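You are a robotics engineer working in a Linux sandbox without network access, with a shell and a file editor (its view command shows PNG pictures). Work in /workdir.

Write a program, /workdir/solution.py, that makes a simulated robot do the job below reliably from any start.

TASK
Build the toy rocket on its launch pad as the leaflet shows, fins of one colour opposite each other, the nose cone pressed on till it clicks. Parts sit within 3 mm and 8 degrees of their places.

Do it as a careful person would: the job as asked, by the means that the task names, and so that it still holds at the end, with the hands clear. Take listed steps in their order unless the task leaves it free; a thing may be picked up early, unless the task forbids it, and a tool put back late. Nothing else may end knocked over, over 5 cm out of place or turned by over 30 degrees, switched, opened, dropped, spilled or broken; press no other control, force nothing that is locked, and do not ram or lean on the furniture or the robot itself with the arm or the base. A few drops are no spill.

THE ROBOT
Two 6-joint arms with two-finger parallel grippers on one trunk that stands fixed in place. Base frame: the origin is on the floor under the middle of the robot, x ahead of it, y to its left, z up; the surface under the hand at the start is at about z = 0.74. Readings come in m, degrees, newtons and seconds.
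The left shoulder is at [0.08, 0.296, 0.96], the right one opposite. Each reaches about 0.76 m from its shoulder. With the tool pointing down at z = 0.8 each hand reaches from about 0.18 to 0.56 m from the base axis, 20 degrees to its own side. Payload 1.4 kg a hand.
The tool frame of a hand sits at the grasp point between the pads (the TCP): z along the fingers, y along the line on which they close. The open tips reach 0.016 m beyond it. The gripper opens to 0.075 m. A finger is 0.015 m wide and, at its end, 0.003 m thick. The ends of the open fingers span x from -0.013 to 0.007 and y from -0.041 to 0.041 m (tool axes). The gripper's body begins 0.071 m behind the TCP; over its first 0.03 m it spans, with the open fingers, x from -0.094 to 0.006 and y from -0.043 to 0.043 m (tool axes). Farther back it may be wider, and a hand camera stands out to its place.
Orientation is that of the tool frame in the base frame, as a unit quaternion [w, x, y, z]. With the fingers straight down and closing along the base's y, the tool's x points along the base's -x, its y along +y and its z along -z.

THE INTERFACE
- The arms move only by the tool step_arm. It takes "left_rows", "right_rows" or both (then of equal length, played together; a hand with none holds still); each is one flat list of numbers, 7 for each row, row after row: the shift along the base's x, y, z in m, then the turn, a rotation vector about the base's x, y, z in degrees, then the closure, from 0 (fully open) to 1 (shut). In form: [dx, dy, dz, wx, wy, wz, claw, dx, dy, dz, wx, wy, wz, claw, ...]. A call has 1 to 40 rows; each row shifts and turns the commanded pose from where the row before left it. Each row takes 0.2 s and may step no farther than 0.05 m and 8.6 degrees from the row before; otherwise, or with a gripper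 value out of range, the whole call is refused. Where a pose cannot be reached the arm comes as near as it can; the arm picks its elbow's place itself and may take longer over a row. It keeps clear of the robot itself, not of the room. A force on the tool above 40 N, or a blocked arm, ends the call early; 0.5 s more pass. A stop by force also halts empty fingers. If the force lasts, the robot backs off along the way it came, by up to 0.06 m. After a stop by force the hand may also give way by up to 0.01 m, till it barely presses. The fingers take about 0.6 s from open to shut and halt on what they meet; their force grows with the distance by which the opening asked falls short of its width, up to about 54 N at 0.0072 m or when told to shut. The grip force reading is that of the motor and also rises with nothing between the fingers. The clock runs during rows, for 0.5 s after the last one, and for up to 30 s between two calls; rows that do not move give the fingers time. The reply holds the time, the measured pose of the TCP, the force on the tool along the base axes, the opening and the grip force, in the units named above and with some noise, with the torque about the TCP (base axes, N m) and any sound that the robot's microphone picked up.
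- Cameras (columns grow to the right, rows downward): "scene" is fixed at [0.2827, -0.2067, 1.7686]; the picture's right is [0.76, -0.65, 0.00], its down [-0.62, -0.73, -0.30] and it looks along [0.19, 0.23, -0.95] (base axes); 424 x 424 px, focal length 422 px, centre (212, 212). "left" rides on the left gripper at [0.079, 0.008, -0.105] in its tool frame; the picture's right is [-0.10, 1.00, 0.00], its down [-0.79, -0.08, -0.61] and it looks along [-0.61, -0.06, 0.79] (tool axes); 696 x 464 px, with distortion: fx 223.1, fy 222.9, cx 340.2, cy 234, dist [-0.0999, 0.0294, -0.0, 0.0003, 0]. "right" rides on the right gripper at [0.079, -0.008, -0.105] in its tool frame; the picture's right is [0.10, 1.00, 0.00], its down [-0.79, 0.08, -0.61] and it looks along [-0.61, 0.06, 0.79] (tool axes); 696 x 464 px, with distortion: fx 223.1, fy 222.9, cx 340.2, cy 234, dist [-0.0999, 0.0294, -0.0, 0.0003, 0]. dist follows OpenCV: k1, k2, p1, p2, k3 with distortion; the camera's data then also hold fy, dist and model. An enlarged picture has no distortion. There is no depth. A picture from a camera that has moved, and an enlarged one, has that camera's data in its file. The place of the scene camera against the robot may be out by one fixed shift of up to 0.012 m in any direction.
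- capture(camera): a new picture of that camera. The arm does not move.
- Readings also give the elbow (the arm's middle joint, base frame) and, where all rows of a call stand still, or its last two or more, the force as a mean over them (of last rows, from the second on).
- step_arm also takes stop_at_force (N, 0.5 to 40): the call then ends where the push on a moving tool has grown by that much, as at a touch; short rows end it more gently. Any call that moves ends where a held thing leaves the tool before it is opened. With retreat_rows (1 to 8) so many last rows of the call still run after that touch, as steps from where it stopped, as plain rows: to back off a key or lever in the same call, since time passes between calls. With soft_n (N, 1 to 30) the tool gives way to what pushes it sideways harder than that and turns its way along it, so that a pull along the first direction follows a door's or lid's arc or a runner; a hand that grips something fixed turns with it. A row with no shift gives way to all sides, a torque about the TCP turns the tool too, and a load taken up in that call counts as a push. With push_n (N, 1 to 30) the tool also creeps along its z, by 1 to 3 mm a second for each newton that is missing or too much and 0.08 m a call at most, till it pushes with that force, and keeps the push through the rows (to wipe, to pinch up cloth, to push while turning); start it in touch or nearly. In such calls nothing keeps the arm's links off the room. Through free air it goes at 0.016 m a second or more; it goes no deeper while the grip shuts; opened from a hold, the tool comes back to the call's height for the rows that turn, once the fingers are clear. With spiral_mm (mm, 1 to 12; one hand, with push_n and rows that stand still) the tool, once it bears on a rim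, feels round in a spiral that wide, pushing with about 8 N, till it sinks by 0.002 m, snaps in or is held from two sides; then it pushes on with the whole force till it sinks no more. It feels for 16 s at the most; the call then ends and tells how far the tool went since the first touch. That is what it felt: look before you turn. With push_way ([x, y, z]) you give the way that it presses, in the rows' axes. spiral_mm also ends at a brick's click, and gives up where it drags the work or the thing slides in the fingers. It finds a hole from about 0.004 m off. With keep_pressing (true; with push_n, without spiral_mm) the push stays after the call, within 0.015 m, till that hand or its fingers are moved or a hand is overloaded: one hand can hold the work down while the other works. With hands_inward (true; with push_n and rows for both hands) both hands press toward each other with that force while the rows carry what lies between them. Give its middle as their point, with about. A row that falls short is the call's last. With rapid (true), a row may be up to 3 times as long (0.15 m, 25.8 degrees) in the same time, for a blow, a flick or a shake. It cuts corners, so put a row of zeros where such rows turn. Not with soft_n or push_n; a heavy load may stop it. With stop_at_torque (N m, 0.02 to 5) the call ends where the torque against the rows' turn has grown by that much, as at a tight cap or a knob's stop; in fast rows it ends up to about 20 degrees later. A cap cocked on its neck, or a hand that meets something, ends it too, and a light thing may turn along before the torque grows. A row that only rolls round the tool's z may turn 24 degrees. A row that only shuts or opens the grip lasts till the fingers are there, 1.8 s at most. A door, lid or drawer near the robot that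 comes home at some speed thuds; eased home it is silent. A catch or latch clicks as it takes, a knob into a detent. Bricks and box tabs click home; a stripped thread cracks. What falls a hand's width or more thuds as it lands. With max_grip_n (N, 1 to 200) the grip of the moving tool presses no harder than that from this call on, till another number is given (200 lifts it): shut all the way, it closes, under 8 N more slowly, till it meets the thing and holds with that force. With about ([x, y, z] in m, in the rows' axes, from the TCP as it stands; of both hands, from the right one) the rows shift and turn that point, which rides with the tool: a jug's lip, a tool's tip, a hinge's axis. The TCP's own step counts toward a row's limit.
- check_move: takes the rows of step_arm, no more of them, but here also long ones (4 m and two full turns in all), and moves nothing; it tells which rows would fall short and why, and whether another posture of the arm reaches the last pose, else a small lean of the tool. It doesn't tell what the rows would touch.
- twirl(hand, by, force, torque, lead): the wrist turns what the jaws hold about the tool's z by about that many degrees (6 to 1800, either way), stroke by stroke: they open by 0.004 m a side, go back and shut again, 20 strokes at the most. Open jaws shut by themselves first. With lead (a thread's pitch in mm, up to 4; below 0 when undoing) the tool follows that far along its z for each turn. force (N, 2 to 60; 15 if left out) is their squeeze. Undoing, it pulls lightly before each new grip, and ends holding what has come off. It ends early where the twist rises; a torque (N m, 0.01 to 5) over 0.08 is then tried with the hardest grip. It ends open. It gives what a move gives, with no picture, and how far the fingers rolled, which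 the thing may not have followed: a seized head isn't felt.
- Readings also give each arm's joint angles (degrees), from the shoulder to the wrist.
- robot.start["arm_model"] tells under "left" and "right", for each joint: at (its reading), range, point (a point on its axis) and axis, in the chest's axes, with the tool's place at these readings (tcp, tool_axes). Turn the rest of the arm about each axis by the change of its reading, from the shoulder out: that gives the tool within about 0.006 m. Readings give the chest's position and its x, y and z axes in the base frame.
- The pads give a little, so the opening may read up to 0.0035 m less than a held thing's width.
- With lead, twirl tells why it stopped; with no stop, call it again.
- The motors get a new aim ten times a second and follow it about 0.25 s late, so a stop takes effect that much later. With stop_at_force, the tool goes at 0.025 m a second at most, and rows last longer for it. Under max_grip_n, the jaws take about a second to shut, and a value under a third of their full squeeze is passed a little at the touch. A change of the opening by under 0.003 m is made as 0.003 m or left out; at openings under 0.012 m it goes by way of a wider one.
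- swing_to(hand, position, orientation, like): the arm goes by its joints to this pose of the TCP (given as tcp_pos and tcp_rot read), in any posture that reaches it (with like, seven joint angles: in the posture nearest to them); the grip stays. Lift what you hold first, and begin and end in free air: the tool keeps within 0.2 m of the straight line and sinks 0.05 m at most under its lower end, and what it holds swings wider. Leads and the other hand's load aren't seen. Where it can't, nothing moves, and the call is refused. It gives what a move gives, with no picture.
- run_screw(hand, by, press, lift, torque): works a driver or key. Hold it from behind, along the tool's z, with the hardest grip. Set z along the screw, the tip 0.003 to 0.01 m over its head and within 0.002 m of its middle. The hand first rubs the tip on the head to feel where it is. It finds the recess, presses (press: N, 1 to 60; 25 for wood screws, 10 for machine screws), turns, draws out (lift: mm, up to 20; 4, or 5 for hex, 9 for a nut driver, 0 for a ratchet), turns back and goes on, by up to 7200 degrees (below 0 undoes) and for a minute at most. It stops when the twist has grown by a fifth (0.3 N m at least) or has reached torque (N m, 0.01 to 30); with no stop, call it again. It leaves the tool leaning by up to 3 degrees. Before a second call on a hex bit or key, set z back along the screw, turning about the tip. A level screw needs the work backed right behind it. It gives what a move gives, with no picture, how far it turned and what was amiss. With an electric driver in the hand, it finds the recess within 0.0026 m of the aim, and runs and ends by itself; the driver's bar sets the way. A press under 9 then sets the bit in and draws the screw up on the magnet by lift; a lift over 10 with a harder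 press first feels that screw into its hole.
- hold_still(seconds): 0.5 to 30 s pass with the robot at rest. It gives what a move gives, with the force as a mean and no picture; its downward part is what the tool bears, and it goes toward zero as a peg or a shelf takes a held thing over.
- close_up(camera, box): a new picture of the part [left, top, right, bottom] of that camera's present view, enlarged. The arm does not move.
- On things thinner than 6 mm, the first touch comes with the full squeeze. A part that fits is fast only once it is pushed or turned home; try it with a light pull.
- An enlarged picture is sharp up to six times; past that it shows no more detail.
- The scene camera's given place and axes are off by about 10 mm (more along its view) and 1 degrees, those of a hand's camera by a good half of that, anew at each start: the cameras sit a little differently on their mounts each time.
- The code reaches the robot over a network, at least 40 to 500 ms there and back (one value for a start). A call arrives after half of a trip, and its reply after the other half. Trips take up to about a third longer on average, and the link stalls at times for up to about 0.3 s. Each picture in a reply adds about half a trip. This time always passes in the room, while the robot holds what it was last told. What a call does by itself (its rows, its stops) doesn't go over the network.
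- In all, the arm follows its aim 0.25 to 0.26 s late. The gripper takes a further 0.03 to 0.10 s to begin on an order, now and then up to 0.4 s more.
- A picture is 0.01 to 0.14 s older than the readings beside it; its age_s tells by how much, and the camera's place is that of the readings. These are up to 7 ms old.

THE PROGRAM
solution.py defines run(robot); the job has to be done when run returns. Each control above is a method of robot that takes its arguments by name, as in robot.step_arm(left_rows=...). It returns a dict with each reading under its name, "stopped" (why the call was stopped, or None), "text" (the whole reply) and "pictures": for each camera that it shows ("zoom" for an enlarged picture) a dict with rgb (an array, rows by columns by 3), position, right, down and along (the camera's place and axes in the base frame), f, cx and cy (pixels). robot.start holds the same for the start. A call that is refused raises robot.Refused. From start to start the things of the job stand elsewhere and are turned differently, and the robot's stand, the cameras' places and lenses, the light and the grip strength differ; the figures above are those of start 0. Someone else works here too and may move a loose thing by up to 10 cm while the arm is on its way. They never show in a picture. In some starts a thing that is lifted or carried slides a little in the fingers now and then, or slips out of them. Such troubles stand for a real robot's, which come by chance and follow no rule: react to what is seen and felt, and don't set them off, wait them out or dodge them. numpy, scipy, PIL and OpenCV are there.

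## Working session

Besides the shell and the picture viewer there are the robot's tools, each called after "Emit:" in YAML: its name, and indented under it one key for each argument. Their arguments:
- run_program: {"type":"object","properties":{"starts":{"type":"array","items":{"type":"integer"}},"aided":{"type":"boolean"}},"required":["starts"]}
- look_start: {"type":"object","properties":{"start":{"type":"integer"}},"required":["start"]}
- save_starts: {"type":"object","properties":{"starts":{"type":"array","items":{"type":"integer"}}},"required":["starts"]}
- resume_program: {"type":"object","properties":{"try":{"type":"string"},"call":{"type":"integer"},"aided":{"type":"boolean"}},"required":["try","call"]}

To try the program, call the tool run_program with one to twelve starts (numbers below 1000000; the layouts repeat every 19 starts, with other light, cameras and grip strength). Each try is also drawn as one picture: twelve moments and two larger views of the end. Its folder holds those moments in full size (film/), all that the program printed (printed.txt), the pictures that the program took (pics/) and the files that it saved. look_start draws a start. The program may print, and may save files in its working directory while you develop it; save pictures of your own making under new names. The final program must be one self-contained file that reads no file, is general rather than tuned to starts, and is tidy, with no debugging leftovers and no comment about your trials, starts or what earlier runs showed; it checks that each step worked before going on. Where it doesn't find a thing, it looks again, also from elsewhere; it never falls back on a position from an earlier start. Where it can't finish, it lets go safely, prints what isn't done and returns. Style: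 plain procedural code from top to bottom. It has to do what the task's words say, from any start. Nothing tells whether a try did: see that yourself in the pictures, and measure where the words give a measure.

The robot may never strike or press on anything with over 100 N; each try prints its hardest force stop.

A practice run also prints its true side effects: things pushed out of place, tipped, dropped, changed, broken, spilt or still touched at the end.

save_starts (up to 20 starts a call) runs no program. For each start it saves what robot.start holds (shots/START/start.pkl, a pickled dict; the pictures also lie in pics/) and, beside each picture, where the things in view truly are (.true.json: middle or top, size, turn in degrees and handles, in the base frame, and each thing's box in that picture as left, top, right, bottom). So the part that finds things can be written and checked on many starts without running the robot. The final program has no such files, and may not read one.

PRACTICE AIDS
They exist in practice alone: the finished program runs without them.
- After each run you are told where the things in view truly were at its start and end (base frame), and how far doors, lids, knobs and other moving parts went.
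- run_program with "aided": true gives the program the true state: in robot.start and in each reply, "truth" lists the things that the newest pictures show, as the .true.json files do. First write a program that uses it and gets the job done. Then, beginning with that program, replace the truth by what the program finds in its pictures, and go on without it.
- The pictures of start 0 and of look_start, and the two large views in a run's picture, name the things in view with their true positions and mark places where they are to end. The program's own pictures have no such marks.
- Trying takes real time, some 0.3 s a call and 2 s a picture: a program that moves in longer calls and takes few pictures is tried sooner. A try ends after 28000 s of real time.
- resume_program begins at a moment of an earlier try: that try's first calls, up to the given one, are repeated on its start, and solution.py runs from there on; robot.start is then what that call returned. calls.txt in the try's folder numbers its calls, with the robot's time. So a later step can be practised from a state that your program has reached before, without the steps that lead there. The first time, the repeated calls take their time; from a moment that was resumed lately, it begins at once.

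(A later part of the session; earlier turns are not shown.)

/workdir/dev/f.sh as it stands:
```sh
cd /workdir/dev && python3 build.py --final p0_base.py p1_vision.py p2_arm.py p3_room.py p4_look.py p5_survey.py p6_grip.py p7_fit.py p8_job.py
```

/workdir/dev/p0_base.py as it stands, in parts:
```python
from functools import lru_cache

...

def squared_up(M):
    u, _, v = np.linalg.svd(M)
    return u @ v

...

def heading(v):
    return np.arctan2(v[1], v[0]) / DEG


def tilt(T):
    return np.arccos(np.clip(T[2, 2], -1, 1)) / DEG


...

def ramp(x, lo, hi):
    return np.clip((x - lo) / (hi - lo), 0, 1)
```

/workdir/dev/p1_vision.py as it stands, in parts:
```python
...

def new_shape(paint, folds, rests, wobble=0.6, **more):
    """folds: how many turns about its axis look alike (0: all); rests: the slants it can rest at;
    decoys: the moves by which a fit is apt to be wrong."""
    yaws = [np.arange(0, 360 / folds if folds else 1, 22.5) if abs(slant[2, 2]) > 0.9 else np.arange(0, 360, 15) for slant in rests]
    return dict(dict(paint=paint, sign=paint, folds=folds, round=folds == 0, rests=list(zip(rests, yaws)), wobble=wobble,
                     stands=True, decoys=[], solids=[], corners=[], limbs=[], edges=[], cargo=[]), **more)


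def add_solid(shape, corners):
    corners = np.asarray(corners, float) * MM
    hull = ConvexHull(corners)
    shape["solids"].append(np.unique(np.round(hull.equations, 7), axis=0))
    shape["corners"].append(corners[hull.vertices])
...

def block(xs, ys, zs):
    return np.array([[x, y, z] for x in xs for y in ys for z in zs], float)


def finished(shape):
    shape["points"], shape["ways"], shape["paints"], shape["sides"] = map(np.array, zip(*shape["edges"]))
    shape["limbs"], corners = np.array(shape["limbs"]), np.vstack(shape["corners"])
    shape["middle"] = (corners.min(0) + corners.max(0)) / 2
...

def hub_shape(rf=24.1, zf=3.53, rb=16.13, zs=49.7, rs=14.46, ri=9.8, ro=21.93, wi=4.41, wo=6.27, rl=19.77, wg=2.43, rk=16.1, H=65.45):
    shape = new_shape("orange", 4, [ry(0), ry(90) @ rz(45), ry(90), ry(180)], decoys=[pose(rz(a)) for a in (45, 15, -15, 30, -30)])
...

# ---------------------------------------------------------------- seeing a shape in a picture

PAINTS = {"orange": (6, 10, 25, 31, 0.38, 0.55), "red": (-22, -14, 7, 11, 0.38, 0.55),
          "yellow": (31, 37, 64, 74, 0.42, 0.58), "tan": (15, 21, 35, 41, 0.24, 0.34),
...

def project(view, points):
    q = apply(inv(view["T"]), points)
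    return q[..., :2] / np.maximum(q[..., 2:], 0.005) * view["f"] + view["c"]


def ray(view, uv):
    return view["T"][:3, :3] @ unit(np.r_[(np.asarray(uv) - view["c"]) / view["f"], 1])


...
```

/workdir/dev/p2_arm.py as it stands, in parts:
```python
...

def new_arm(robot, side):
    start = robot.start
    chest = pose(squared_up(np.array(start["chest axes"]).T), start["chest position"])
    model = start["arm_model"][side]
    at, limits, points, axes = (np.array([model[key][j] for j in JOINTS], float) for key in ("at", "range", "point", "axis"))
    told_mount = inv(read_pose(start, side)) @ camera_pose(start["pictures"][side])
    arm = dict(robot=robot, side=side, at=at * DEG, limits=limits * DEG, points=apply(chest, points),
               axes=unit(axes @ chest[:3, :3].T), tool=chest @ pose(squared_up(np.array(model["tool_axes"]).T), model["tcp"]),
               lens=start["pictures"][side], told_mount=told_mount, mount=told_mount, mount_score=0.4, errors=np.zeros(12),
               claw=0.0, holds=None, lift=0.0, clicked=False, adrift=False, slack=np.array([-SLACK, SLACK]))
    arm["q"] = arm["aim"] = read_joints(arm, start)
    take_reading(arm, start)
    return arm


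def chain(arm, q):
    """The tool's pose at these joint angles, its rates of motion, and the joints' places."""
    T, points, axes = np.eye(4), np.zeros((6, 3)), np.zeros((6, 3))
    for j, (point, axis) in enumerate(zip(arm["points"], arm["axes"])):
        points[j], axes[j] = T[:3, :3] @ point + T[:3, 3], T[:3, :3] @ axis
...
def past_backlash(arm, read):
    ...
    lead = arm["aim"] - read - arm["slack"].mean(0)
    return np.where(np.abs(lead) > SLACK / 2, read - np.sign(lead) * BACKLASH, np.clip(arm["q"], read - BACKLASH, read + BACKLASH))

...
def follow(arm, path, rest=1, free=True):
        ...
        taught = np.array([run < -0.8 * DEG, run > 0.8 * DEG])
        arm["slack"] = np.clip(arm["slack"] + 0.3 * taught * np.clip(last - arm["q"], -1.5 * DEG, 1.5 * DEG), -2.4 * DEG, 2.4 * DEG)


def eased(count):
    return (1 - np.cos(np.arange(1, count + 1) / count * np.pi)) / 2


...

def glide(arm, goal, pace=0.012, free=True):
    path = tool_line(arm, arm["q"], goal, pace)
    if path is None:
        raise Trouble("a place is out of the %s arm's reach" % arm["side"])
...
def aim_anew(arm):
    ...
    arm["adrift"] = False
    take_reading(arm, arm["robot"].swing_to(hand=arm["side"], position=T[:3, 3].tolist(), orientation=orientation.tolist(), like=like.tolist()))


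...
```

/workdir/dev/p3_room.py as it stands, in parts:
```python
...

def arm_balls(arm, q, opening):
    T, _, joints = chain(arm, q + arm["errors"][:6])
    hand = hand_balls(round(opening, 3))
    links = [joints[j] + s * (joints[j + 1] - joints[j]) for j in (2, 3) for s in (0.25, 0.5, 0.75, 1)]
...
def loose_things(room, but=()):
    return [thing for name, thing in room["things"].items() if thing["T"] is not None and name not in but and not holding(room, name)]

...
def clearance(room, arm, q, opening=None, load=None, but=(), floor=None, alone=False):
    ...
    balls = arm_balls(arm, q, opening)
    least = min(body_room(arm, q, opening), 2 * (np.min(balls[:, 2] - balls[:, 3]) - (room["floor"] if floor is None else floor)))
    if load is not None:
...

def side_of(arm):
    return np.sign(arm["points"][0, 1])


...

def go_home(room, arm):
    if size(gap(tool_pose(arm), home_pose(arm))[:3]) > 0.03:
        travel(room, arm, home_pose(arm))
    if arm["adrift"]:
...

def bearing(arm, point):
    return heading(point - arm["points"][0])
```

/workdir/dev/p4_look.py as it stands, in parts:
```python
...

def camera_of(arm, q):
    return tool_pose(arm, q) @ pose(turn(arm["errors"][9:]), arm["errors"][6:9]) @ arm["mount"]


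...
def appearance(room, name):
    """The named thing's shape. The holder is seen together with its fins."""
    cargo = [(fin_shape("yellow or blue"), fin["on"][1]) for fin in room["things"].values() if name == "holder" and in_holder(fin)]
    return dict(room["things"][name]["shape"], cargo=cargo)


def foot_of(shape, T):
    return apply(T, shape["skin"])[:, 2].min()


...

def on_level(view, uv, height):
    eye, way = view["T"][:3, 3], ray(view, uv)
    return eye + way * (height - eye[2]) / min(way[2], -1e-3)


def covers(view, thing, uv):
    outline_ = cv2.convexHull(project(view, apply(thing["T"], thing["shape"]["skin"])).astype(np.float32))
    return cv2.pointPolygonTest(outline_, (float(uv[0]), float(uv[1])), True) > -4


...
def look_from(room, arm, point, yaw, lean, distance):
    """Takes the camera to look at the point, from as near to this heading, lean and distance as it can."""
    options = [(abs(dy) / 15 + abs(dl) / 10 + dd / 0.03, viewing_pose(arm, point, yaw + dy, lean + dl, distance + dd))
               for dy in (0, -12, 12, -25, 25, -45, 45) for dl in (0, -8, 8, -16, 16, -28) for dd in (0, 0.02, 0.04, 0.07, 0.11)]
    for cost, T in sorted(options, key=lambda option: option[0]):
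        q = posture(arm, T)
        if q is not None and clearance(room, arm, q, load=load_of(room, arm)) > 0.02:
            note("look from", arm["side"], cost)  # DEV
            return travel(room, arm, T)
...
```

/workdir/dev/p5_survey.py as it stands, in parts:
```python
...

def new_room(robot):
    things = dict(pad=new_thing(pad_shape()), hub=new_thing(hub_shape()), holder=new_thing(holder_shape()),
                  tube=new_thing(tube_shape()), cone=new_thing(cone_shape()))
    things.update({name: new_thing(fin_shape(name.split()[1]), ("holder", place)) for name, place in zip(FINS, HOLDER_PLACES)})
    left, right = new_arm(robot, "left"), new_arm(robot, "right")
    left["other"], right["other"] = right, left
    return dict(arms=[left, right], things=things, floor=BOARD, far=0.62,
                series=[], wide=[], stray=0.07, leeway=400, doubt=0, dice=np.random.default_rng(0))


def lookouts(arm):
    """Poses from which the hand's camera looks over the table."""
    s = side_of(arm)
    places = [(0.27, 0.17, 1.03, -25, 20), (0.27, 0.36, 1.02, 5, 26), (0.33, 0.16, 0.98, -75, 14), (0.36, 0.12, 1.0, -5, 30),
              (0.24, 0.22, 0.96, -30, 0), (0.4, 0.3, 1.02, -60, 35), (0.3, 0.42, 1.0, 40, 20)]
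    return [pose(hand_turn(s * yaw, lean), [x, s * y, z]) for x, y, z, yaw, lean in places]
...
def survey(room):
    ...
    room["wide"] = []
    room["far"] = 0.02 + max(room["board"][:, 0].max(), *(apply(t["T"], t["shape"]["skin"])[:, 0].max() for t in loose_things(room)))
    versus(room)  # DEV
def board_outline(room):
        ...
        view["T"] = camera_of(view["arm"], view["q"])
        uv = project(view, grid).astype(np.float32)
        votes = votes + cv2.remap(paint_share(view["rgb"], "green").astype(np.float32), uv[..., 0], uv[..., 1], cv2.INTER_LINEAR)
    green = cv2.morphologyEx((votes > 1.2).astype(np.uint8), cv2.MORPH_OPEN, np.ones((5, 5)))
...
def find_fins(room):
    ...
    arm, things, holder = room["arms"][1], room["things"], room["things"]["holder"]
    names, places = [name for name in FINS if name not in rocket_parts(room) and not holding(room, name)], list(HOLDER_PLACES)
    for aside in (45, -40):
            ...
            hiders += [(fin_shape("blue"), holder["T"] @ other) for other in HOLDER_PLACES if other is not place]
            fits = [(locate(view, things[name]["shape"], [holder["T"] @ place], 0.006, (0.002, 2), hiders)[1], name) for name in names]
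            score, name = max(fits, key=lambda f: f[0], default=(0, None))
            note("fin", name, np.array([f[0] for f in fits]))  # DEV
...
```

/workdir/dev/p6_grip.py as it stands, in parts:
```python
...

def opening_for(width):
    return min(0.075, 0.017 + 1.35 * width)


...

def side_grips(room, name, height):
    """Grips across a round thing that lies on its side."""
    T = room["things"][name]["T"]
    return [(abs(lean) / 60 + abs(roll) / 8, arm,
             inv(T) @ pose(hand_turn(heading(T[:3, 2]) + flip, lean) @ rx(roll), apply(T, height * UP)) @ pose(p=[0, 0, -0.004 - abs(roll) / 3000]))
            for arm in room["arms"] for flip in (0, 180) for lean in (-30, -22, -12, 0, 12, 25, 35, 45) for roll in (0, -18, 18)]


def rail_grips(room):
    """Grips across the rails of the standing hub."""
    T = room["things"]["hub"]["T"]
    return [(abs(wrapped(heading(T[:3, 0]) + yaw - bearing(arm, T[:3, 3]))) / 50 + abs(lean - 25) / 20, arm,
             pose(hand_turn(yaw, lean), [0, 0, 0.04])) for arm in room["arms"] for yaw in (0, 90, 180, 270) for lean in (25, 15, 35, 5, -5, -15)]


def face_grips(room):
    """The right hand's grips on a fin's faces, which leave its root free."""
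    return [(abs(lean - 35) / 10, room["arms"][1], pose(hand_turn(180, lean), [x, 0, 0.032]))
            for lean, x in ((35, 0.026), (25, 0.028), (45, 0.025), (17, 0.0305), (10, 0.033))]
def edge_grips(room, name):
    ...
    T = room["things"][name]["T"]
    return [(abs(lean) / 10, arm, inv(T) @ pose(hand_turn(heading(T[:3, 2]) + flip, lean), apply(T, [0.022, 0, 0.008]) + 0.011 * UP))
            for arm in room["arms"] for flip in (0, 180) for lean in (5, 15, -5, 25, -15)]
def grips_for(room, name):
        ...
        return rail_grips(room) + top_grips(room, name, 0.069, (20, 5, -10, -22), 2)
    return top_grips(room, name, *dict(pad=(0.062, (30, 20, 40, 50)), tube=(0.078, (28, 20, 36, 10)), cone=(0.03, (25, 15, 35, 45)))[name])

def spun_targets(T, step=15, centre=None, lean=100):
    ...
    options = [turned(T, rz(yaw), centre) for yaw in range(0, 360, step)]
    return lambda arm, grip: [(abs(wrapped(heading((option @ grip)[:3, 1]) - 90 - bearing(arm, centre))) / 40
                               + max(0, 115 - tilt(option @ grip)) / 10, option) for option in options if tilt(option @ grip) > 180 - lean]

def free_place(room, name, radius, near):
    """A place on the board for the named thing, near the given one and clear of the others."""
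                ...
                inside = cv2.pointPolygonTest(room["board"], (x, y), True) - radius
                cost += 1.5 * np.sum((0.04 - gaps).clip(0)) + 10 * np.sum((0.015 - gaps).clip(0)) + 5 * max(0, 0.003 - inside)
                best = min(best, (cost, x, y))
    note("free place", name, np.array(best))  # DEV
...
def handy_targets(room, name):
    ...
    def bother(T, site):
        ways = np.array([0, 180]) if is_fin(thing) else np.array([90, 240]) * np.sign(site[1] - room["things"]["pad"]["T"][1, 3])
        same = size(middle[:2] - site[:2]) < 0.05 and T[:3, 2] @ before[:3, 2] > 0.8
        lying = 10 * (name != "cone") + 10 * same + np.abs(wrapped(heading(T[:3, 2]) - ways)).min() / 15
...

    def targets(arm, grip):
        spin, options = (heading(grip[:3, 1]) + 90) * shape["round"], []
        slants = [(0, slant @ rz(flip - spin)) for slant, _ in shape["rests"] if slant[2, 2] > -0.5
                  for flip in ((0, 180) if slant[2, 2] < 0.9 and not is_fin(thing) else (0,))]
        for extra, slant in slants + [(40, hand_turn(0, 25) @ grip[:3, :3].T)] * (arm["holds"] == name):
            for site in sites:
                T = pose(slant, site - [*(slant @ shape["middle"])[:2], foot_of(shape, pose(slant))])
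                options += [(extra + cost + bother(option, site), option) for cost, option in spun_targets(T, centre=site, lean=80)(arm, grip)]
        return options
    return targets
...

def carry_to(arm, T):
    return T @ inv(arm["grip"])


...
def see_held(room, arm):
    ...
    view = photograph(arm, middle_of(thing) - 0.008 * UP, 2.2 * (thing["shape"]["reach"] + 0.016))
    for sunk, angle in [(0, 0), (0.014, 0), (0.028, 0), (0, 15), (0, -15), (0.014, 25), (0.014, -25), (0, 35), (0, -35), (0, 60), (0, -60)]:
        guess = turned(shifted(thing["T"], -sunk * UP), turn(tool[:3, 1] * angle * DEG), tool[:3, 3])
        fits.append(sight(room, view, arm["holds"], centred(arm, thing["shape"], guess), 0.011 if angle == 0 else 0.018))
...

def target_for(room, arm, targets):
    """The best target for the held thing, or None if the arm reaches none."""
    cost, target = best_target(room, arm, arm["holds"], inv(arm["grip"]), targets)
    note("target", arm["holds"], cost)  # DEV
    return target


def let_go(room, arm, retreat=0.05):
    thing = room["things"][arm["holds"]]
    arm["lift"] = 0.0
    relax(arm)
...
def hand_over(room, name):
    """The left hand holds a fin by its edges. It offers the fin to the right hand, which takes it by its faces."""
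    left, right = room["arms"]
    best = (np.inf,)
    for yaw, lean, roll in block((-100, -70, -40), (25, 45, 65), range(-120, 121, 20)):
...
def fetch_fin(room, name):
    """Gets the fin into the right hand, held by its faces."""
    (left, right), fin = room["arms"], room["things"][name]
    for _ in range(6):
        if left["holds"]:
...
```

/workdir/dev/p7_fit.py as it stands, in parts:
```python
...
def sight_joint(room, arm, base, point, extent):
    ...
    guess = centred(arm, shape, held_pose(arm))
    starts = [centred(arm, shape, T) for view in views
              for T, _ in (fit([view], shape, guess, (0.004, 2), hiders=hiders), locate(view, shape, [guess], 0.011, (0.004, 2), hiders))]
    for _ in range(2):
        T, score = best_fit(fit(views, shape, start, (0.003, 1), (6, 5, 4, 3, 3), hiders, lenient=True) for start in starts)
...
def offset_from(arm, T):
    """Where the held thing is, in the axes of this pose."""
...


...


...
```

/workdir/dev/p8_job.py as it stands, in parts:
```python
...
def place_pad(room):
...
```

```bash
cd /workdir/dev; mkdir -p old/pre_tidy; cp p[0-8]_*.py old/pre_tidy/; cat > /tmp/e.py <<'E'
from ed import *
sub('p0_base.py','from functools import lru_cache','''"""Builds the toy rocket on its launch pad, in the leaflet's order.

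The hand cameras find each part by fitting its shape to their pictures. The same sightings calibrate the arms.
One hand brings a part to its seat while the other hand's camera watches the joint. Each step is checked in a
picture; after a trouble everything is looked at anew and the step is tried again.

Poses are 4 x 4 matrices, lengths are in metres and angles in degrees (joint angles in radians). The state is
kept in dicts: the room holds the two arms and the things, a thing has a shape and a pose "T", and a view is a
picture with its camera's pose.
"""
from functools import lru_cache''')
sub('p0_base.py','def squared_up(M):\n','def squared_up(M):\n    """The rotation that is nearest to the matrix."""\n')
sub('p0_base.py','def heading(v):\n','def heading(v):\n    """The direction\'s angle about the vertical."""\n')
sub('p0_base.py','def tilt(T):\n','def tilt(T):\n    """The angle between the pose\'s z and the vertical."""\n')
sub('p0_base.py','def ramp(x, lo, hi):\n','def ramp(x, lo, hi):\n    """Goes from 0 to 1 as x goes from lo to hi."""\n')

cut('p1_vision.py','def new_shape(','def add_solid(','''def new_shape(paint, folds, rests, wobble=0.6, **more):
    """folds: how many turns about its axis look alike (0: all); rests: the slants it can rest at;
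    wobble: how unsure a fit of its slant is; sign: the paint by which it is searched for;
    decoys: the moves by which a fit is apt to be wrong; cargo: shapes that are seen along with it."""
    standing, lying = np.arange(0, 360 / folds if folds else 1, 22.5), np.arange(0, 360, 15)
    rests = [(slant, standing if abs(slant[2, 2]) > 0.9 else lying) for slant in rests]
    shape = dict(paint=paint, sign=paint, folds=folds, round=folds == 0, rests=rests, wobble=wobble, stands=True,
                 decoys=[], cargo=[], solids=[], corners=[], limbs=[], edges=[])
    return dict(shape, **more)


''')
sub('p1_vision.py','def block(xs, ys, zs):\n','def block(xs, ys, zs):\n    """All combinations of these values."""\n')
sub('p1_vision.py','def finished(shape):\n','def finished(shape):\n    """Adds the shape\'s middle, its reach from there, and a skin of points that enclose it."""\n')
cut('p1_vision.py','def hub_shape(','# ---------------------------------------------------------------- seeing a shape','''def hub_shape():
    """A flange, a barrel with four T-slots between rails, and a spigot for the tube."""
    flange, barrel, spigot, bore = 24.1, 16.13, 14.46, 9.8  # radii
    foot, shoulder, top = 3.53, 49.7, 65.45  # heights
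    bed, lip, face = 16.1, 19.77, 21.93  # how far a slot's walls are from the axis
    neck, inner, outer = 2.43, 4.41, 6.27  # and how far from the slot's middle
    shape = new_shape("orange", 4, [ry(0), ry(90) @ rz(45), ry(90), ry(180)],
                      decoys=[pose(rz(angle)) for angle in (45, 15, -15, 30, -30)])
    for r, lo, hi in ((flange, 0, foot), (barrel, foot, shoulder), (spigot, shoulder, top)):
        add_turned(shape, [(r, lo), (r, hi)])
    for r, z in ((flange - 0.1, 0.1), (flange - 0.1, foot - 0.1), (spigot - 0.1, top - 0.1), (bore, top)):
        add_circle(shape, r, z)
    rail = [(15, outer), (face, outer), (face, neck), (lip, neck), (lip, inner), (bed, inner), (bed, 0)]
    for quarter in range(4):
        R = rz(90 * quarter)
        add_solid(shape, block((12, bed), (-inner, inner), (foot, shoulder)) @ R.T)
        for s in (-1, 1):
            add_solid(shape, block((13, face), (s * inner, s * outer), (foot, shoulder)) @ R.T)
            add_solid(shape, block((lip, face), (s * neck, s * outer), (foot, shoulder)) @ R.T)
            for (x0, y0), (x1, y1) in zip(rail, rail[1:]):
                add_line(shape, R @ [x0, s * y0, shoulder], R @ [x1, s * y1, shoulder])
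            for x, y in rail[1:3]:
                add_line(shape, R @ [x, s * y, foot], R @ [x, s * y, shoulder], 2.2)
    return finished(shape)


@lru_cache(maxsize=None)
def fin_shape(paint):
    """A blade along x, with a wider root along z that slides in a slot."""
    root, height = 3, 45
    half_blade, half_root = 2, 4
    shape = new_shape(paint, 1, [rx(0), rx(90), rx(-90)], 2, stands=False, fin=True)
    blade = [(root, 0), (44, 0), (44, 16), (14, height), (root, height)]
    add_solid(shape, [[x, y, z] for x, z in blade + [(1, 0), (1, height)] for y in (-half_blade, half_blade)])
    add_solid(shape, block((0, root), (-half_root, half_root), (0, height)))
    for s in (-1, 1):
        for (x0, z0), (x1, z1) in zip(blade, blade[1:]):
            add_line(shape, [x0, s * half_blade, z0], [x1, s * half_blade, z1], 1)
        for x in (0, root):
            add_line(shape, [x, s * half_root, 0], [x, s * half_root, height], 1)
        for z in (0, height):
            add_line(shape, [0, s * half_root, z], [root, s * half_root, z], 0.8)
            add_line(shape, [root, s * half_blade, z], [root, s * half_root, z], 0.8)
    for x, half, z in [(0, half_root, 0), (0, half_root, height)] + [(x, half_blade, z) for x, z in blade[1:4]]:
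        add_line(shape, [x, -half, z], [x, half, z], 0.8)
    return finished(shape)


def pad_shape():
    """A disc with a yellow ring and a post."""
    disc, post = [(55.7, 0), (55.7, 8.05), (48.7, 14.2)], [(8.9, 14.2), (8.9, 81.85), (7.0, 85.05)]
    shape = new_shape("", 0, [rx(0)], 0.4, sign="yellow", mark=UP * 14.2 * MM)
    add_turned(shape, disc)
    add_turned(shape, post)
    for r, z in (disc[0], disc[1], post[2], post[1]):
        add_circle(shape, r, z, count=int(20 + r))
    add_circle(shape, 41.75, 14.4, "yellow", (1, 0), 90)
    add_circle(shape, 45.9, 14.4, "yellow", (-1, 0), 90)
    return finished(shape)


def tube_shape():
    """A white tube with a blue and a red stripe near its top."""
    radius, bore, height = 21.55, 14.98, 94.0
    blue, red = (62.2, 64.95), (69.2, 82.95)
    shape = new_shape("", 0, [ry(0), ry(90), ry(180)], sign="red", mark=UP * np.mean(red) * MM,
                      bands=[("red", red[0] * MM, red[1] * MM)])
    add_turned(shape, [(radius, 0), (radius, height)])
    for z in (0, height):
        add_circle(shape, radius, z)
        add_circle(shape, bore, z)
    for paint, (lo, hi) in (("blue", blue), ("red", red)):
        add_circle(shape, radius + 0.1, lo, paint, (0, 1))
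        add_circle(shape, radius + 0.1, hi, paint, (0, -1))
    return finished(shape)


def cone_shape():
    """A plug and a rounded nose."""
    shape = new_shape("gloss", 0, [ry(0), ry(103)], 2, sign="red")
    add_turned(shape, [(13, 0), (14.6, 1.5), (14.6, 11.5)])
    add_turned(shape, [(21.35, 11.5), (21.4, 22), (20.6, 32), (18.8, 41.1), (16.25, 49.15), (13.45, 55.3),
                       (10, 60.45), (5.8, 64.1), (1.5, 66.2)], smooth=True)
    add_circle(shape, 13, 0)
    add_circle(shape, 21.35, 11.5)
    return finished(shape)


@lru_cache(maxsize=None)
def fingers_shape(opening):
    """The two fingers, in the tool's axes."""
    shape, front, half = new_shape("dark", 1, []), 5.3, opening / MM / 2
    levels = [(16, -5.9, 2.8), (0.8, -19.4, 5.5), (-11.5, -26.9, 7.6), (-35.3, -41.5, 17.6), (-52, -90, 34)]
    for s in (-1, 1):
        rings = [[(front, s * half, z), (front, s * (half + thick), z), (back, s * (half + thick), z), (back, s * half, z)]
                 for z, back, thick in levels]
        for level, (near, far) in enumerate(zip(rings, rings[1:])):
            add_solid(shape, near + far)
            for corner in (1, 3) if level < 3 else ():
                add_line(shape, near[corner], far[corner], 0.8 + 0.5 * level)
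        add_line(shape, rings[0][0], rings[0][1], 0.25)
        add_line(shape, rings[0][0], rings[0][3], 0.8)
    return finished(shape)


def holder_shape():
    """A plate with four pairs of walls for the fins."""
    shape = new_shape("tan", 1, [rx(0)], 0.8, mark=UP * 4 * MM, decoys=[pose(p=[0, y * MM, 0]) for y in (-36, 36)])
    boxes = [((-28, 28), (-70, 70), (0, 4))]
    boxes += [((-11.5, 11.5), (y + s * 2.3, y + s * 7.3), (4, 14)) for y in (-54, -18, 18, 54) for s in (-1, 1)]
    for xs, ys, zs in boxes:
        add_solid(shape, block(xs, ys, zs))
        for z in zs[zs[0] > 0:]:
            for x in xs:
                add_line(shape, [x, ys[0], z], [x, ys[1], z], 2.5)
            for y in ys:
                add_line(shape, [xs[0], y, z], [xs[1], y, z], 2.5)
    return finished(shape)


''')
sub('p1_vision.py','''PAINTS = {"orange"''','''# A paint's hue fades in, is sure, and fades out between the first four values; the last two do so for saturation.
PAINTS = {"orange"''')
sub('p1_vision.py','def project(view, points):\n','def project(view, points):\n    """The pixels at which the view shows these points."""\n')
sub('p1_vision.py','def ray(view, uv):\n','def ray(view, uv):\n    """The direction in which this pixel looks."""\n')

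cut('p2_arm.py','def new_arm(','def chain(','''def new_arm(robot, side):
    """q: the joints' readings; aim: what they were last told; errors: of the six readings and of the camera's
    mount; slack: how far to aim ahead, for each way of each joint; lift: the weight that it carries."""
    start = robot.start
    model, lens = start["arm_model"][side], start["pictures"][side]
    chest = pose(squared_up(np.array(start["chest axes"]).T), start["chest position"])
    tool = chest @ pose(squared_up(np.array(model["tool_axes"]).T), model["tcp"])
    mount = inv(read_pose(start, side)) @ camera_pose(lens)
    at, limits, points, axes = (np.array([model[key][j] for j in JOINTS], float) for key in ("at", "range", "point", "axis"))
    arm = dict(robot=robot, side=side, at=at * DEG, limits=limits * DEG, points=apply(chest, points),
               axes=unit(axes @ chest[:3, :3].T), tool=tool, lens=lens, told_mount=mount, mount=mount, mount_score=0.4,
               errors=np.zeros(12), slack=np.array([-SLACK, SLACK]), claw=0.0, holds=None, lift=0.0,
               clicked=False, adrift=False)
    arm["q"] = arm["aim"] = read_joints(arm, start)
    take_reading(arm, start)
    return arm


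''')
sub('p2_arm.py','''    return np.where(np.abs(lead) > SLACK / 2, read - np.sign(lead) * BACKLASH, np.clip(arm["q"], read - BACKLASH, read + BACKLASH))''',
'''    resting = np.clip(arm["q"], read - BACKLASH, read + BACKLASH)
    return np.where(np.abs(lead) > SLACK / 2, read - np.sign(lead) * BACKLASH, resting)''')
sub('p2_arm.py','''        arm["slack"] = np.clip(arm["slack"] + 0.3 * taught * np.clip(last - arm["q"], -1.5 * DEG, 1.5 * DEG), -2.4 * DEG, 2.4 * DEG)''',
'''        left_over = np.clip(last - arm["q"], -1.5 * DEG, 1.5 * DEG)
        arm["slack"] = np.clip(arm["slack"] + 0.3 * taught * left_over, -2.4 * DEG, 2.4 * DEG)''')
sub('p2_arm.py','''    take_reading(arm, arm["robot"].swing_to(hand=arm["side"], position=T[:3, 3].tolist(), orientation=orientation.tolist(), like=like.tolist()))''',
'''    take_reading(arm, arm["robot"].swing_to(hand=arm["side"], position=T[:3, 3].tolist(),
                                            orientation=orientation.tolist(), like=like.tolist()))''')
sub('p2_arm.py','def eased(count):\n','def eased(count):\n    """Shares of a way, up to 1, that start and end gently."""\n')
sub('p2_arm.py','def glide(arm, goal, pace=0.012, free=True):\n','def glide(arm, goal, pace=0.012, free=True):\n    """Takes the tool straight to the goal."""\n')

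sub('p3_room.py','def arm_balls(arm, q, opening):\n','def arm_balls(arm, q, opening):\n    """Balls that cover the hand and, as the last eight, the forearm and the wrist."""\n')
sub('p3_room.py','''    return [thing for name, thing in room["things"].items() if thing["T"] is not None and name not in but and not holding(room, name)]''',
'''    """The things whose places are known and that no hand holds."""
    return [thing for name, thing in room["things"].items()
            if thing["T"] is not None and name not in but and not holding(room, name)]''')
sub('p3_room.py','''    least = min(body_room(arm, q, opening), 2 * (np.min(balls[:, 2] - balls[:, 3]) - (room["floor"] if floor is None else floor)))''',
'''    floor = room["floor"] if floor is None else floor
    least = min(body_room(arm, q, opening), 2 * (np.min(balls[:, 2] - balls[:, 3]) - floor))''')
sub('p3_room.py','def side_of(arm):\n','def side_of(arm):\n    """1 for the left arm, -1 for the right one."""\n')
sub('p3_room.py','def go_home(room, arm):\n','def go_home(room, arm):\n    """Takes the hand up and to its own side, out of the way."""\n')
sub('p3_room.py','def bearing(arm, point):\n','def bearing(arm, point):\n    """The heading from the shoulder to the point."""\n')

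sub('p4_look.py','def camera_of(arm, q):\n','def camera_of(arm, q):\n    """Where the hand\'s camera truly is at these joint readings."""\n')
sub('p4_look.py','''    cargo = [(fin_shape("yellow or blue"), fin["on"][1]) for fin in room["things"].values() if name == "holder" and in_holder(fin)]
    return dict(room["things"][name]["shape"], cargo=cargo)''','''    fins = [fin for fin in room["things"].values() if name == "holder" and in_holder(fin)]
    return dict(room["things"][name]["shape"], cargo=[(fin_shape("yellow or blue"), fin["on"][1]) for fin in fins])''')
sub('p4_look.py','def foot_of(shape, T):\n','def foot_of(shape, T):\n    """The height of the shape\'s lowest point at this pose."""\n')
sub('p4_look.py','def on_level(view, uv, height):\n','def on_level(view, uv, height):\n    """The point at this height that the pixel shows."""\n')
sub('p4_look.py','''def covers(view, thing, uv):
    outline_ = cv2.convexHull(project(view, apply(thing["T"], thing["shape"]["skin"])).astype(np.float32))
    return cv2.pointPolygonTest(outline_,''','''def covers(view, thing, uv):
    """Whether the pixel lies on the thing."""
    hull = cv2.convexHull(project(view, apply(thing["T"], thing["shape"]["skin"])).astype(np.float32))
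    return cv2.pointPolygonTest(hull,''')
cut('p4_look.py','    options = [(abs(dy) / 15','        q = posture(arm, T)','''    changes = block((0, -12, 12, -25, 25, -45, 45), (0, -8, 8, -16, 16, -28), (0, 0.02, 0.04, 0.07, 0.11))
    for aside, more_lean, farther in sorted(changes, key=lambda change: np.abs(change) @ [1 / 15, 1 / 10, 1 / 0.03]):
        T = viewing_pose(arm, point, yaw + aside, lean + more_lean, distance + farther)
''')
sub('p4_look.py','note("look from", arm["side"], cost)','note("look from", arm["side"], aside, more_lean, farther)')

cut('p5_survey.py','def new_room(','def lookouts(','''def new_room(robot):
    """floor: the board's height; far: how far ahead the way is free of the leaflet; series: the sightings of each
    thing while it stood still; stray: the shift from which a thing counts as moved; leeway: how much a sighting
    may disagree; doubt: how many tries of this step have failed after the first."""
    things = dict(pad=new_thing(pad_shape()), hub=new_thing(hub_shape()), holder=new_thing(holder_shape()),
                  tube=new_thing(tube_shape()), cone=new_thing(cone_shape()))
    for name, place in zip(FINS, HOLDER_PLACES):
        things[name] = new_thing(fin_shape(name.split()[1]), ("holder", place))
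    left, right = new_arm(robot, "left"), new_arm(robot, "right")
    left["other"], right["other"] = right, left
    return dict(arms=[left, right], things=things, floor=BOARD, far=0.62,
                series=[], wide=[], stray=0.07, leeway=400, doubt=0, dice=np.random.default_rng(0))


''')
sub('p5_survey.py','''    room["far"] = 0.02 + max(room["board"][:, 0].max(), *(apply(t["T"], t["shape"]["skin"])[:, 0].max() for t in loose_things(room)))''',
'''    reaches = [apply(thing["T"], thing["shape"]["skin"])[:, 0].max() for thing in loose_things(room)]
    room["far"] = 0.02 + max(room["board"][:, 0].max(), *reaches)''')
sub('p5_survey.py','''        uv = project(view, grid).astype(np.float32)
        votes = votes + cv2.remap(paint_share(view["rgb"], "green").astype(np.float32), uv[..., 0], uv[..., 1], cv2.INTER_LINEAR)''',
'''        uv, share = project(view, grid).astype(np.float32), paint_share(view["rgb"], "green").astype(np.float32)
        votes = votes + cv2.remap(share, uv[..., 0], uv[..., 1], cv2.INTER_LINEAR)''')
sub('p5_survey.py','''    names, places = [name for name in FINS if name not in rocket_parts(room) and not holding(room, name)], list(HOLDER_PLACES)''',
'''    names = [name for name in FINS if name not in rocket_parts(room) and not holding(room, name)]
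    places = list(HOLDER_PLACES)''')
sub('p5_survey.py','''            fits = [(locate(view, things[name]["shape"], [holder["T"] @ place], 0.006, (0.002, 2), hiders)[1], name) for name in names]''',
'''            fits = [(locate(view, things[name]["shape"], [holder["T"] @ place], 0.006, (0.002, 2), hiders)[1], name)
                    for name in names]''')

sub('p6_grip.py','def opening_for(width):\n','def opening_for(width):\n    """How wide to open the fingers round something of this width."""\n')
cut('p6_grip.py','def side_grips(','def face_grips(','''def side_grips(room, name, height):
    """Grips across a round thing that lies on its side."""
    T, grips = room["things"][name]["T"], []
    for flip, lean, roll in block((0, 180), (-30, -22, -12, 0, 12, 25, 35, 45), (0, -18, 18)):
        tool = pose(hand_turn(heading(T[:3, 2]) + flip, lean) @ rx(roll), apply(T, height * UP))
        grips.append((abs(lean) / 60 + abs(roll) / 8, inv(T) @ tool @ pose(p=[0, 0, -0.004 - abs(roll) / 3000])))
    return [(cost, arm, grip) for arm in room["arms"] for cost, grip in grips]


def rail_grips(room):
    """Grips across the rails of the standing hub."""
    T = room["things"]["hub"]["T"]
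    return [(abs(wrapped(heading(T[:3, 0]) + yaw - bearing(arm, T[:3, 3]))) / 50 + abs(lean - 25) / 20, arm,
             pose(hand_turn(yaw, lean), [0, 0, 0.04]))
            for arm in room["arms"] for yaw in (0, 90, 180, 270) for lean in (25, 15, 35, 5, -5, -15)]


''')
sub('p6_grip.py','''    return [(abs(lean) / 10, arm, inv(T) @ pose(hand_turn(heading(T[:3, 2]) + flip, lean), apply(T, [0.022, 0, 0.008]) + 0.011 * UP))''',
'''    point = apply(T, [0.022, 0, 0.008]) + 0.011 * UP
    return [(abs(lean) / 10, arm, inv(T) @ pose(hand_turn(heading(T[:3, 2]) + flip, lean), point))''')
sub('p6_grip.py','''    return top_grips(room, name, *dict(pad=(0.062, (30, 20, 40, 50)), tube=(0.078, (28, 20, 36, 10)), cone=(0.03, (25, 15, 35, 45)))[name])''',
'''    leans = dict(pad=(30, 20, 40, 50), tube=(28, 20, 36, 10), cone=(25, 15, 35, 45))
    return top_grips(room, name, dict(pad=0.062, tube=0.078, cone=0.03)[name], leans[name])''')
cut('p6_grip.py','''    return lambda arm, grip: [(abs(wrapped''','def free_place(','''
    def targets(arm, grip):
        tools = [(option @ grip, option) for option in options]
        return [(abs(wrapped(heading(tool[:3, 1]) - 90 - bearing(arm, centre))) / 40 + max(0, 115 - tilt(tool)) / 10, option)
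                for tool, option in tools if tilt(tool) > 180 - lean]
    return targets


''')
sub('p6_grip.py','''                cost += 1.5 * np.sum((0.04 - gaps).clip(0)) + 10 * np.sum((0.015 - gaps).clip(0)) + 5 * max(0, 0.003 - inside)
                best = min(best, (cost, x, y))''','''                cost += 1.5 * np.sum((0.04 - gaps).clip(0)) + 10 * np.sum((0.015 - gaps).clip(0))
                best = min(best, (cost + 5 * max(0, 0.003 - inside), x, y))''')
sub('p6_grip.py','''        ways = np.array([0, 180]) if is_fin(thing) else np.array([90, 240]) * np.sign(site[1] - room["things"]["pad"]["T"][1, 3])
''','''        outward = np.sign(site[1] - room["things"]["pad"]["T"][1, 3])
        ways = np.array([0, 180]) if is_fin(thing) else np.array([90, 240]) * outward
''')
sub('p6_grip.py','''                options += [(extra + cost + bother(option, site), option) for cost, option in spun_targets(T, centre=site, lean=80)(arm, grip)]''',
'''                spun = spun_targets(T, centre=site, lean=80)(arm, grip)
                options += [(extra + cost + bother(option, site), option) for cost, option in spun]''')
sub('p6_grip.py','''    for sunk, angle in [(0, 0), (0.014, 0), (0.028, 0), (0, 15), (0, -15), (0.014, 25), (0.014, -25), (0, 35), (0, -35), (0, 60), (0, -60)]:''',
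'''    for sunk, angle in [(0, 0), (0.014, 0), (0.028, 0), (0, 15), (0, -15), (0.014, 25), (0.014, -25),
                        (0, 35), (0, -35), (0, 60), (0, -60)]:''')
sub('p6_grip.py','def carry_to(arm, T):\n','def carry_to(arm, T):\n    """The tool\'s pose that puts the held thing at this pose."""\n')
cut('p6_grip.py','def target_for(','def let_go(','''def target_for(room, arm, targets):
    """The best target for the held thing, or None if the arm reaches none."""
    note("target", arm["holds"], best_target(room, arm, arm["holds"], inv(arm["grip"]), targets)[0])  # DEV
    return best_target(room, arm, arm["holds"], inv(arm["grip"]), targets)[1]


''')
sub('p6_grip.py','def let_go(room, arm, retreat=0.05):\n','def let_go(room, arm, retreat=0.05):\n    """Opens the fingers without strain and draws the hand back."""\n')
sub('p6_grip.py','''    (left, right), fin = room["arms"], room["things"][name]
''','''    left, right = room["arms"]
''')
cut('p7_fit.py','    starts = [centred(arm, shape, T) for view in views','    for _ in range(2):','''    starts = [centred(arm, shape, T) for view in views for T, _ in (fit([view], shape, guess, (0.004, 2), hiders=hiders),
                                                                    locate(view, shape, [guess], 0.011, (0.004, 2), hiders))]
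''')
sub('p7_fit.py','''    return (inv(T) @ held_pose(arm))[:3, 3]


def off(arm, T):  # DEV
    return np.r_[offset_from(arm, T) * 1e3, turn_vector((inv(T) @ held_pose(arm))[:3, :3]) / DEG].round(2)  # DEV
''','''    return (inv(T) @ held_pose(arm))[:3, 3]
def off(arm, T):  # DEV
    return np.r_[offset_from(arm, T) * 1e3, turn_vector((inv(T) @ held_pose(arm))[:3, :3]) / DEG].round(2)  # DEV
''')
sub('p8_job.py','''        put_down(room, holding(room, "pad") or take(room, "pad", plan_grip(room, "pad", grips_for(room, "pad"), targets)), targets)''',
'''        arm = holding(room, "pad") or take(room, "pad", plan_grip(room, "pad", grips_for(room, "pad"), targets))
        put_down(room, arm, targets)''')
sub('p8_job.py','''            look_from(room, arm, middle_of(thing), bearing(arm, middle_of(thing)) + 35 * (arm is worker and is_fin(thing)), 45, 0.24)''',
'''            aside = 35 * (arm is worker and is_fin(thing))
            look_from(room, arm, middle_of(thing), bearing(arm, middle_of(thing)) + aside, 45, 0.24)''')
sub('p8_job.py','''    hiders = [(shape, T, 1) for shape, T in [*hiders_of(room, "hub"), (things["hub"]["shape"], things["hub"]["T"])] if "fin" not in shape]
    hiders += [(fin_shape("blue"), things["hub"]["T"] @ slot_place(slot + k), 9) for k in (1, 2, 3)]''',
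'''    hiders = [(shape, T, 1) for shape, T in [*hiders_of(room, "hub"), (hub["shape"], hub["T"])] if "fin" not in shape]
    hiders += [(fin_shape("blue"), hub["T"] @ slot_place(slot + k), 9) for k in (1, 2, 3)]''')
sub('p8_job.py','''    things, eye = room["things"], view["T"][:3, 3]''','''    hub, eye = room["things"]["hub"], view["T"][:3, 3]''')
sub('p8_job.py','''    points = apply(things["hub"]["T"] @ slot_place(slot),''','''    points = apply(hub["T"] @ slot_place(slot),''')
sub('p8_job.py','''    shares = {paint: cv2.dilate(paint_share(view["rgb"], paint), np.ones((7, 7)))[v[inside], u[inside]] for paint in ("yellow", "blue")}''',
'''    shares = {paint: cv2.dilate(paint_share(view["rgb"], paint), np.ones((7, 7)))[v[inside], u[inside]]
              for paint in ("yellow", "blue")}''')
sub('p8_job.py','''    scores = [sum(votes[(slot + quarter) % 4][taken.get(slot)] for slot in range(4)) + 25 * (quarter == 0) for quarter in range(4)]''',
'''    scores = [sum(votes[(slot + quarter) % 4][taken.get(slot)] for slot in range(4)) + 25 * (quarter == 0)
              for quarter in range(4)]''')
sub('p8_job.py','''                cost = abs(sweep) / 90 + abs(aside) / 40 + (arm is room["arms"][0]) + (lean < 10) + 5 * (abs(sweep) < abs(angle))
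''','''                cost = abs(sweep) / 90 + abs(aside) / 40 + (side_of(arm) > 0) + (lean < 10) + 5 * (abs(sweep) < abs(angle))
''')
sub('p8_job.py','''                        cost += strain(room, arm, turned(backed(hub["T"] @ grip, back), rz(share * sweep), centre), 0.056, rocket_parts(room))''',
'''                        goal = turned(backed(hub["T"] @ grip, back), rz(share * sweep), centre)
                        cost += strain(room, arm, goal, 0.056, rocket_parts(room))''')
sub('p8_job.py','''    steps = [("finding the parts", survey), ("setting the pad down", place_pad), ("the hub", mount_hub), ("finding the fins", find_fins),
             *(("the " + name, mount_fin, name) for name in FINS), ("the body tube", mount_tube), ("the nose cone", press_cone)]''',
'''    steps = [("finding the parts", survey), ("setting the pad down", place_pad), ("the hub", mount_hub),
             ("finding the fins", find_fins), *(("the " + name, mount_fin, name) for name in FINS),
             ("the body tube", mount_tube), ("the nose cone", press_cone)]''')
sub('p8_job.py','def mount_hub(room):\n','def mount_hub(room):\n    """Slides the hub down the post, with a slot towards the right arm, and looks that it is down."""\n')
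sub('p8_job.py','def slot_place(slot):\n','def slot_place(slot):\n    """The pose on the hub of a fin in this slot."""\n')
sub('p8_job.py','def mount_fin(room, name):\n','def mount_fin(room, name):\n    """Slides the fin down its slot."""\n')
sub('p8_job.py','def mount_tube(room):\n','def mount_tube(room):\n    """Pushes the tube, stripes up, over the hub\'s spigot."""\n')
sub('p8_job.py','def mount_cone(room):\n','def mount_cone(room):\n    """Stands the cone in the tube\'s mouth, by a grip that leaves the tube in view."""\n')
sub('p8_job.py','def look_again(room):\n','def look_again(room):\n    """Finds everything anew."""\n')
E
PYTHONPATH=. python3 /tmp/e.py; sh f.sh; awk 'length>120 {print FNR": "$0}' ../solution.py
```

```text
278:         rings = [[(front, s * half, z), (front, s * (half + thick), z), (back, s * (half + thick), z), (back, s * half, z)]
386:         edges = own_edges(view, part, T @ place, [*hiders, *((other, T @ at) for other, at in parts[:k] + parts[k + 1:])])
476:             view["maps"][paint] = cv2.copyMakeBorder(cv2.GaussianBlur(small, (0, 0), 1), *[200] * 4, cv2.BORDER_CONSTANT)
541:     at, limits, points, axes = (np.array([model[key][j] for j in JOINTS], float) for key in ("at", "range", "point", "axis"))
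590:     return min(np.min(q - arm["limits"][:, 0]) / DEG, np.min(arm["limits"][:, 1] - q) / DEG, bend - 25, 160 - q[2] / DEG)
726:     levels = np.array([(16, -6, 3), (1, -19, 5.5), (-12, -27, 8), (-35, -42, 18), (-50, -90, 32), (-72, -92, 34)], float)
752:     return min(deck_room(balls), np.min(np.linalg.norm(balls[:, :3] - chain(arm, q)[2][1], axis=1) - balls[:, 3]) - 0.055)
762:     return min(((points[near] @ planes[:, :3].T + planes[:, 3]).max(1) - balls[near, 3]).min() for planes in shape["solids"])
798:     return min(least, deck_room(balls), leaflet.min(), *(distance_to(thing, balls) for thing in loose_things(room, but)))
828:             stops = [posture(arm, T) for T in (shifted(here, [0, 0, 0.04]), home_pose(arm), shifted(goal, [0, 0, 0.04]))]
1004:                    if other is not thing and other["T"] is not None and size(other["T"][:3, 3] - thing["T"][:3, 3]) < 0.13
1136:             view, fits = photograph(arm, point, 0.035 + 2.2 * max(things[name]["shape"]["reach"] for name in wanted)), []
1141:                 T, _ = locate(view, shape, guesses + [things[name]["T"]] * (name in known), 0.04, (0.03, 5), fingers, keep=4)
1144:                            and size(middle_of(thing) - apply(T, shape["middle"])) < 0.02 for other, thing in known.items())
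1200:     places = [(0.27, 0.17, 1.03, -25, 20), (0.27, 0.36, 1.02, 5, 26), (0.33, 0.16, 0.98, -75, 14), (0.36, 0.12, 1.0, -5, 30),
1335:                 cost += strain(room, arm, goal, opening, [name, *rocket_parts(room)], floor_for(room, thing, target)) / 2
1348:                 cost += strain(room, arm, backed(thing["T"] @ grip, back), opening_for(width_between(thing["shape"], grip)),
1421:         return [(abs(wrapped(heading(tool[:3, 1]) - 90 - bearing(arm, centre))) / 40 + max(0, 115 - tilt(tool)) / 10, option)
1487:     paths = [path for path in (tool_line(arm, arm["q"], shifted(here, 0.06 * unit(way)), 0.007) for way in ways) if path]
1556:         fits.append(sight(room, view, arm["holds"], centred(arm, thing["shape"], guess), 0.011 if angle == 0 else 0.018))
1568:     return see_held(room, arm) and distance_to(thing, np.r_[tool_pose(arm)[:3, 3], 0][None]) < 0.007 + 0.009 * is_fin(thing)
1660:                 cost += burden + strain(room, right, goal, 0.022, []) + strain(room, right, backed(goal, 0.06), 0.022, [])
1710:     starts = [centred(arm, shape, T) for view in views for T, _ in (fit([view], shape, guess, (0.004, 2), hiders=hiders),
1711:                                                                     locate(view, shape, [guess], 0.011, (0.004, 2), hiders))]
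1713:         T, score = best_fit(fit(views, shape, start, (0.003, 1), (6, 5, 4, 3, 3), hiders, lenient=True) for start in starts)
1902:         arm, target = fetch(room, "hub", spun_targets(upright(apply(pad["T"], POST_TOP * UP), slot_way(room)), 90, lean=40))
1978:                 grip = pose(level.T @ hand_turn(bearing(arm, centre) + aside - sweep / 2, lean), [0, 0, SPIGOT_TOP + 0.004])
1979:                 cost = abs(sweep) / 90 + abs(aside) / 40 + (side_of(arm) > 0) + (lean < 10) + 5 * (abs(sweep) < abs(angle))
```

```bash
cd /workdir/dev; cat > /tmp/cmp.py <<'E'
import sys,importlib,numpy as np
def load(p):
    for k in [k for k in sys.modules if k[:1]=='p' and k[1:2].isdigit()]:del sys.modules[k]
    sys.path.insert(0,p);m=importlib.import_module('p1_vision');sys.path.pop(0);return m
A=load('/workdir/dev/old/pre_tidy');B=load('/workdir/dev');print(A.__file__,B.__file__)
def same(a,b):
    if isinstance(a,dict):return set(a)==set(b) and all(same(a[k],b[k]) or print('diff',k) for k in a)
    if isinstance(a,(list,tuple)):return len(a)==len(b) and all(same(x,y) for x,y in zip(a,b))
    a,b=np.asarray(a),np.asarray(b)
    return a.shape==b.shape and (np.array_equal(a,b) if a.dtype.kind in 'Ub' else np.allclose(a,b))
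for n,a in [('hub',()),('fin',('blue',)),('pad',()),('tube',()),('cone',()),('fingers',(0.03,)),('holder',())]:print(n,same(getattr(A,n+'_shape')(*a),getattr(B,n+'_shape')(*a)))
E
(cd /tmp; python3 /tmp/cmp.py); cd /workdir; for d in runs/0[12]*; do [ -f $d/out.txt ] && awk -v d=${d##*/} '/CHECKPOINT/{c=$3} /not where it was/{print d, "after step", c, $0}' $d/out.txt; done | cut -c1-120 | tail -40
```

```text
/workdir/dev/old/pre_tidy/p1_vision.py /workdir/dev/p1_vision.py
hub True
fin True
pad True
tube True
cone True
fingers True
holder True
018_start1 after step 5 [401|132] TROUBLE the hub is not where it was
018_start1 after step 7 [615|181] TROUBLE the hub is not where it was
018_start13 after step 4 [113|55] TROUBLE the holder is not where it was
018_start13 after step 4 [132|63] TROUBLE the first yellow fin is not where it was
018_start13 after step 4 [150|70] TROUBLE the holder is not where it was
018_start16 after step 2 [341|145] TROUBLE the hub is not where it was
021_start15 after step 9 [474|160] TROUBLE the cone is not where it was
021_start15 after step 9 [494|167] TROUBLE the cone is not where it was
021_start15 after step 9 [515|174] TROUBLE the cone is not where it was
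021_start15 after step 9 [535|181] TROUBLE the cone is not where it was
021_start15 after step 9 [555|188] TROUBLE the cone is not where it was
021_start15 after step 9 [573|194] TROUBLE the cone is not where it was
021_start15 after step 9 [592|201] TROUBLE the cone is not where it was
021_start16 after step 9 [427|138] TROUBLE the cone is not where it was
021_start9 after step 2 [72|41] TROUBLE the hub is not where it was
023_start11 after step 9 [384|129] TROUBLE the tube is not where it was
023_start11 after step 9 [404|136] TROUBLE the tube is not where it was
023_start11 after step 9 [427|145] TROUBLE the tube is not where it was
023_start11 after step 9 [453|154] TROUBLE the tube is not where it was
023_start13 after step 9 [414|133] TROUBLE the tube is not where it was
023_start13 after step 9 [440|142] TROUBLE the tube is not where it was
023_start13 after step 9 [465|151] TROUBLE the tube is not where it was
023_start5 after step 1 [48|36] TROUBLE the pad is not where it was
023_start8 after step 1 [52|40] TROUBLE the pad is not where it was
025_start7 after step 8 [723|177] TROUBLE the tube is not where it was
025_start7 after step 8 [745|185] TROUBLE the tube is not where it was
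025_start7 after step 8 [767|193] TROUBLE the tube is not where it was
025_start7 after step 8 [790|201] TROUBLE the tube is not where it was
025_start7 after step 8 [813|209] TROUBLE the tube is not where it was
025_start7 after step 8 [836|217] TROUBLE the tube is not where it was
025_start7 after step 8 [857|225] TROUBLE the tube is not where it was
027_start14 after step 4 [152|70] TROUBLE the holder is not where it was
027_start14 after step 4 [169|79] TROUBLE the holder is not where it was
028_start130 after step 1 [55|43] TROUBLE the pad is not where it was
```

```bash
cd /workdir; cat > dev/o13.py <<'E'
import glob,pickle,numpy as np,re
for d in sorted(glob.glob('runs/0[12]*')):
    try:D=pickle.load(open(d+'/dbg.pkl','rb'))
    except Exception:continue
    P=D.get('plays') or []
    ck=[int(x) for x in re.findall(r'CHECKPOINT \S+ (\d+)',open(d+'/out.txt').read())]
    for n in ('launch pad','fin hub','rocket body tube','nose cone','fin holder'):
        L=D['truth'].get(n,[])
        for (k0,a),(k1,b) in zip(L,L[1:]):
            m=np.linalg.norm(np.subtract(a['centre'],b['centre']))
            if m>0.015 and not any(p['holds'] for p in P if k0-3<=p['call']<=k1+2) and abs(a['centre'][2]-b['centre'][2])<.003:
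                print(d[5:],n,k0,k1,'step',sum(c<=k0 for c in ck),round(m*1e3),a['centre'],b['centre'])
E
python3 dev/o13.py | head -40
```

```text
021_start9 fin hub 70 71 step 2 70 [0.273, 0.14, 0.782] [0.311, 0.199, 0.782]
023_start5 launch pad 46 47 step 1 89 [0.556, 0.097, 0.791] [0.522, 0.179, 0.791]
023_start8 launch pad 50 51 step 1 69 [0.393, 0.15, 0.791] [0.382, 0.082, 0.791]
025_start7 rocket body tube 206 207 step 1 15 [0.477, 0.117, 0.799] [0.486, 0.129, 0.799]
028_start130 launch pad 53 54 step 1 68 [0.424, 0.061, 0.791] [0.382, 0.115, 0.791]
```

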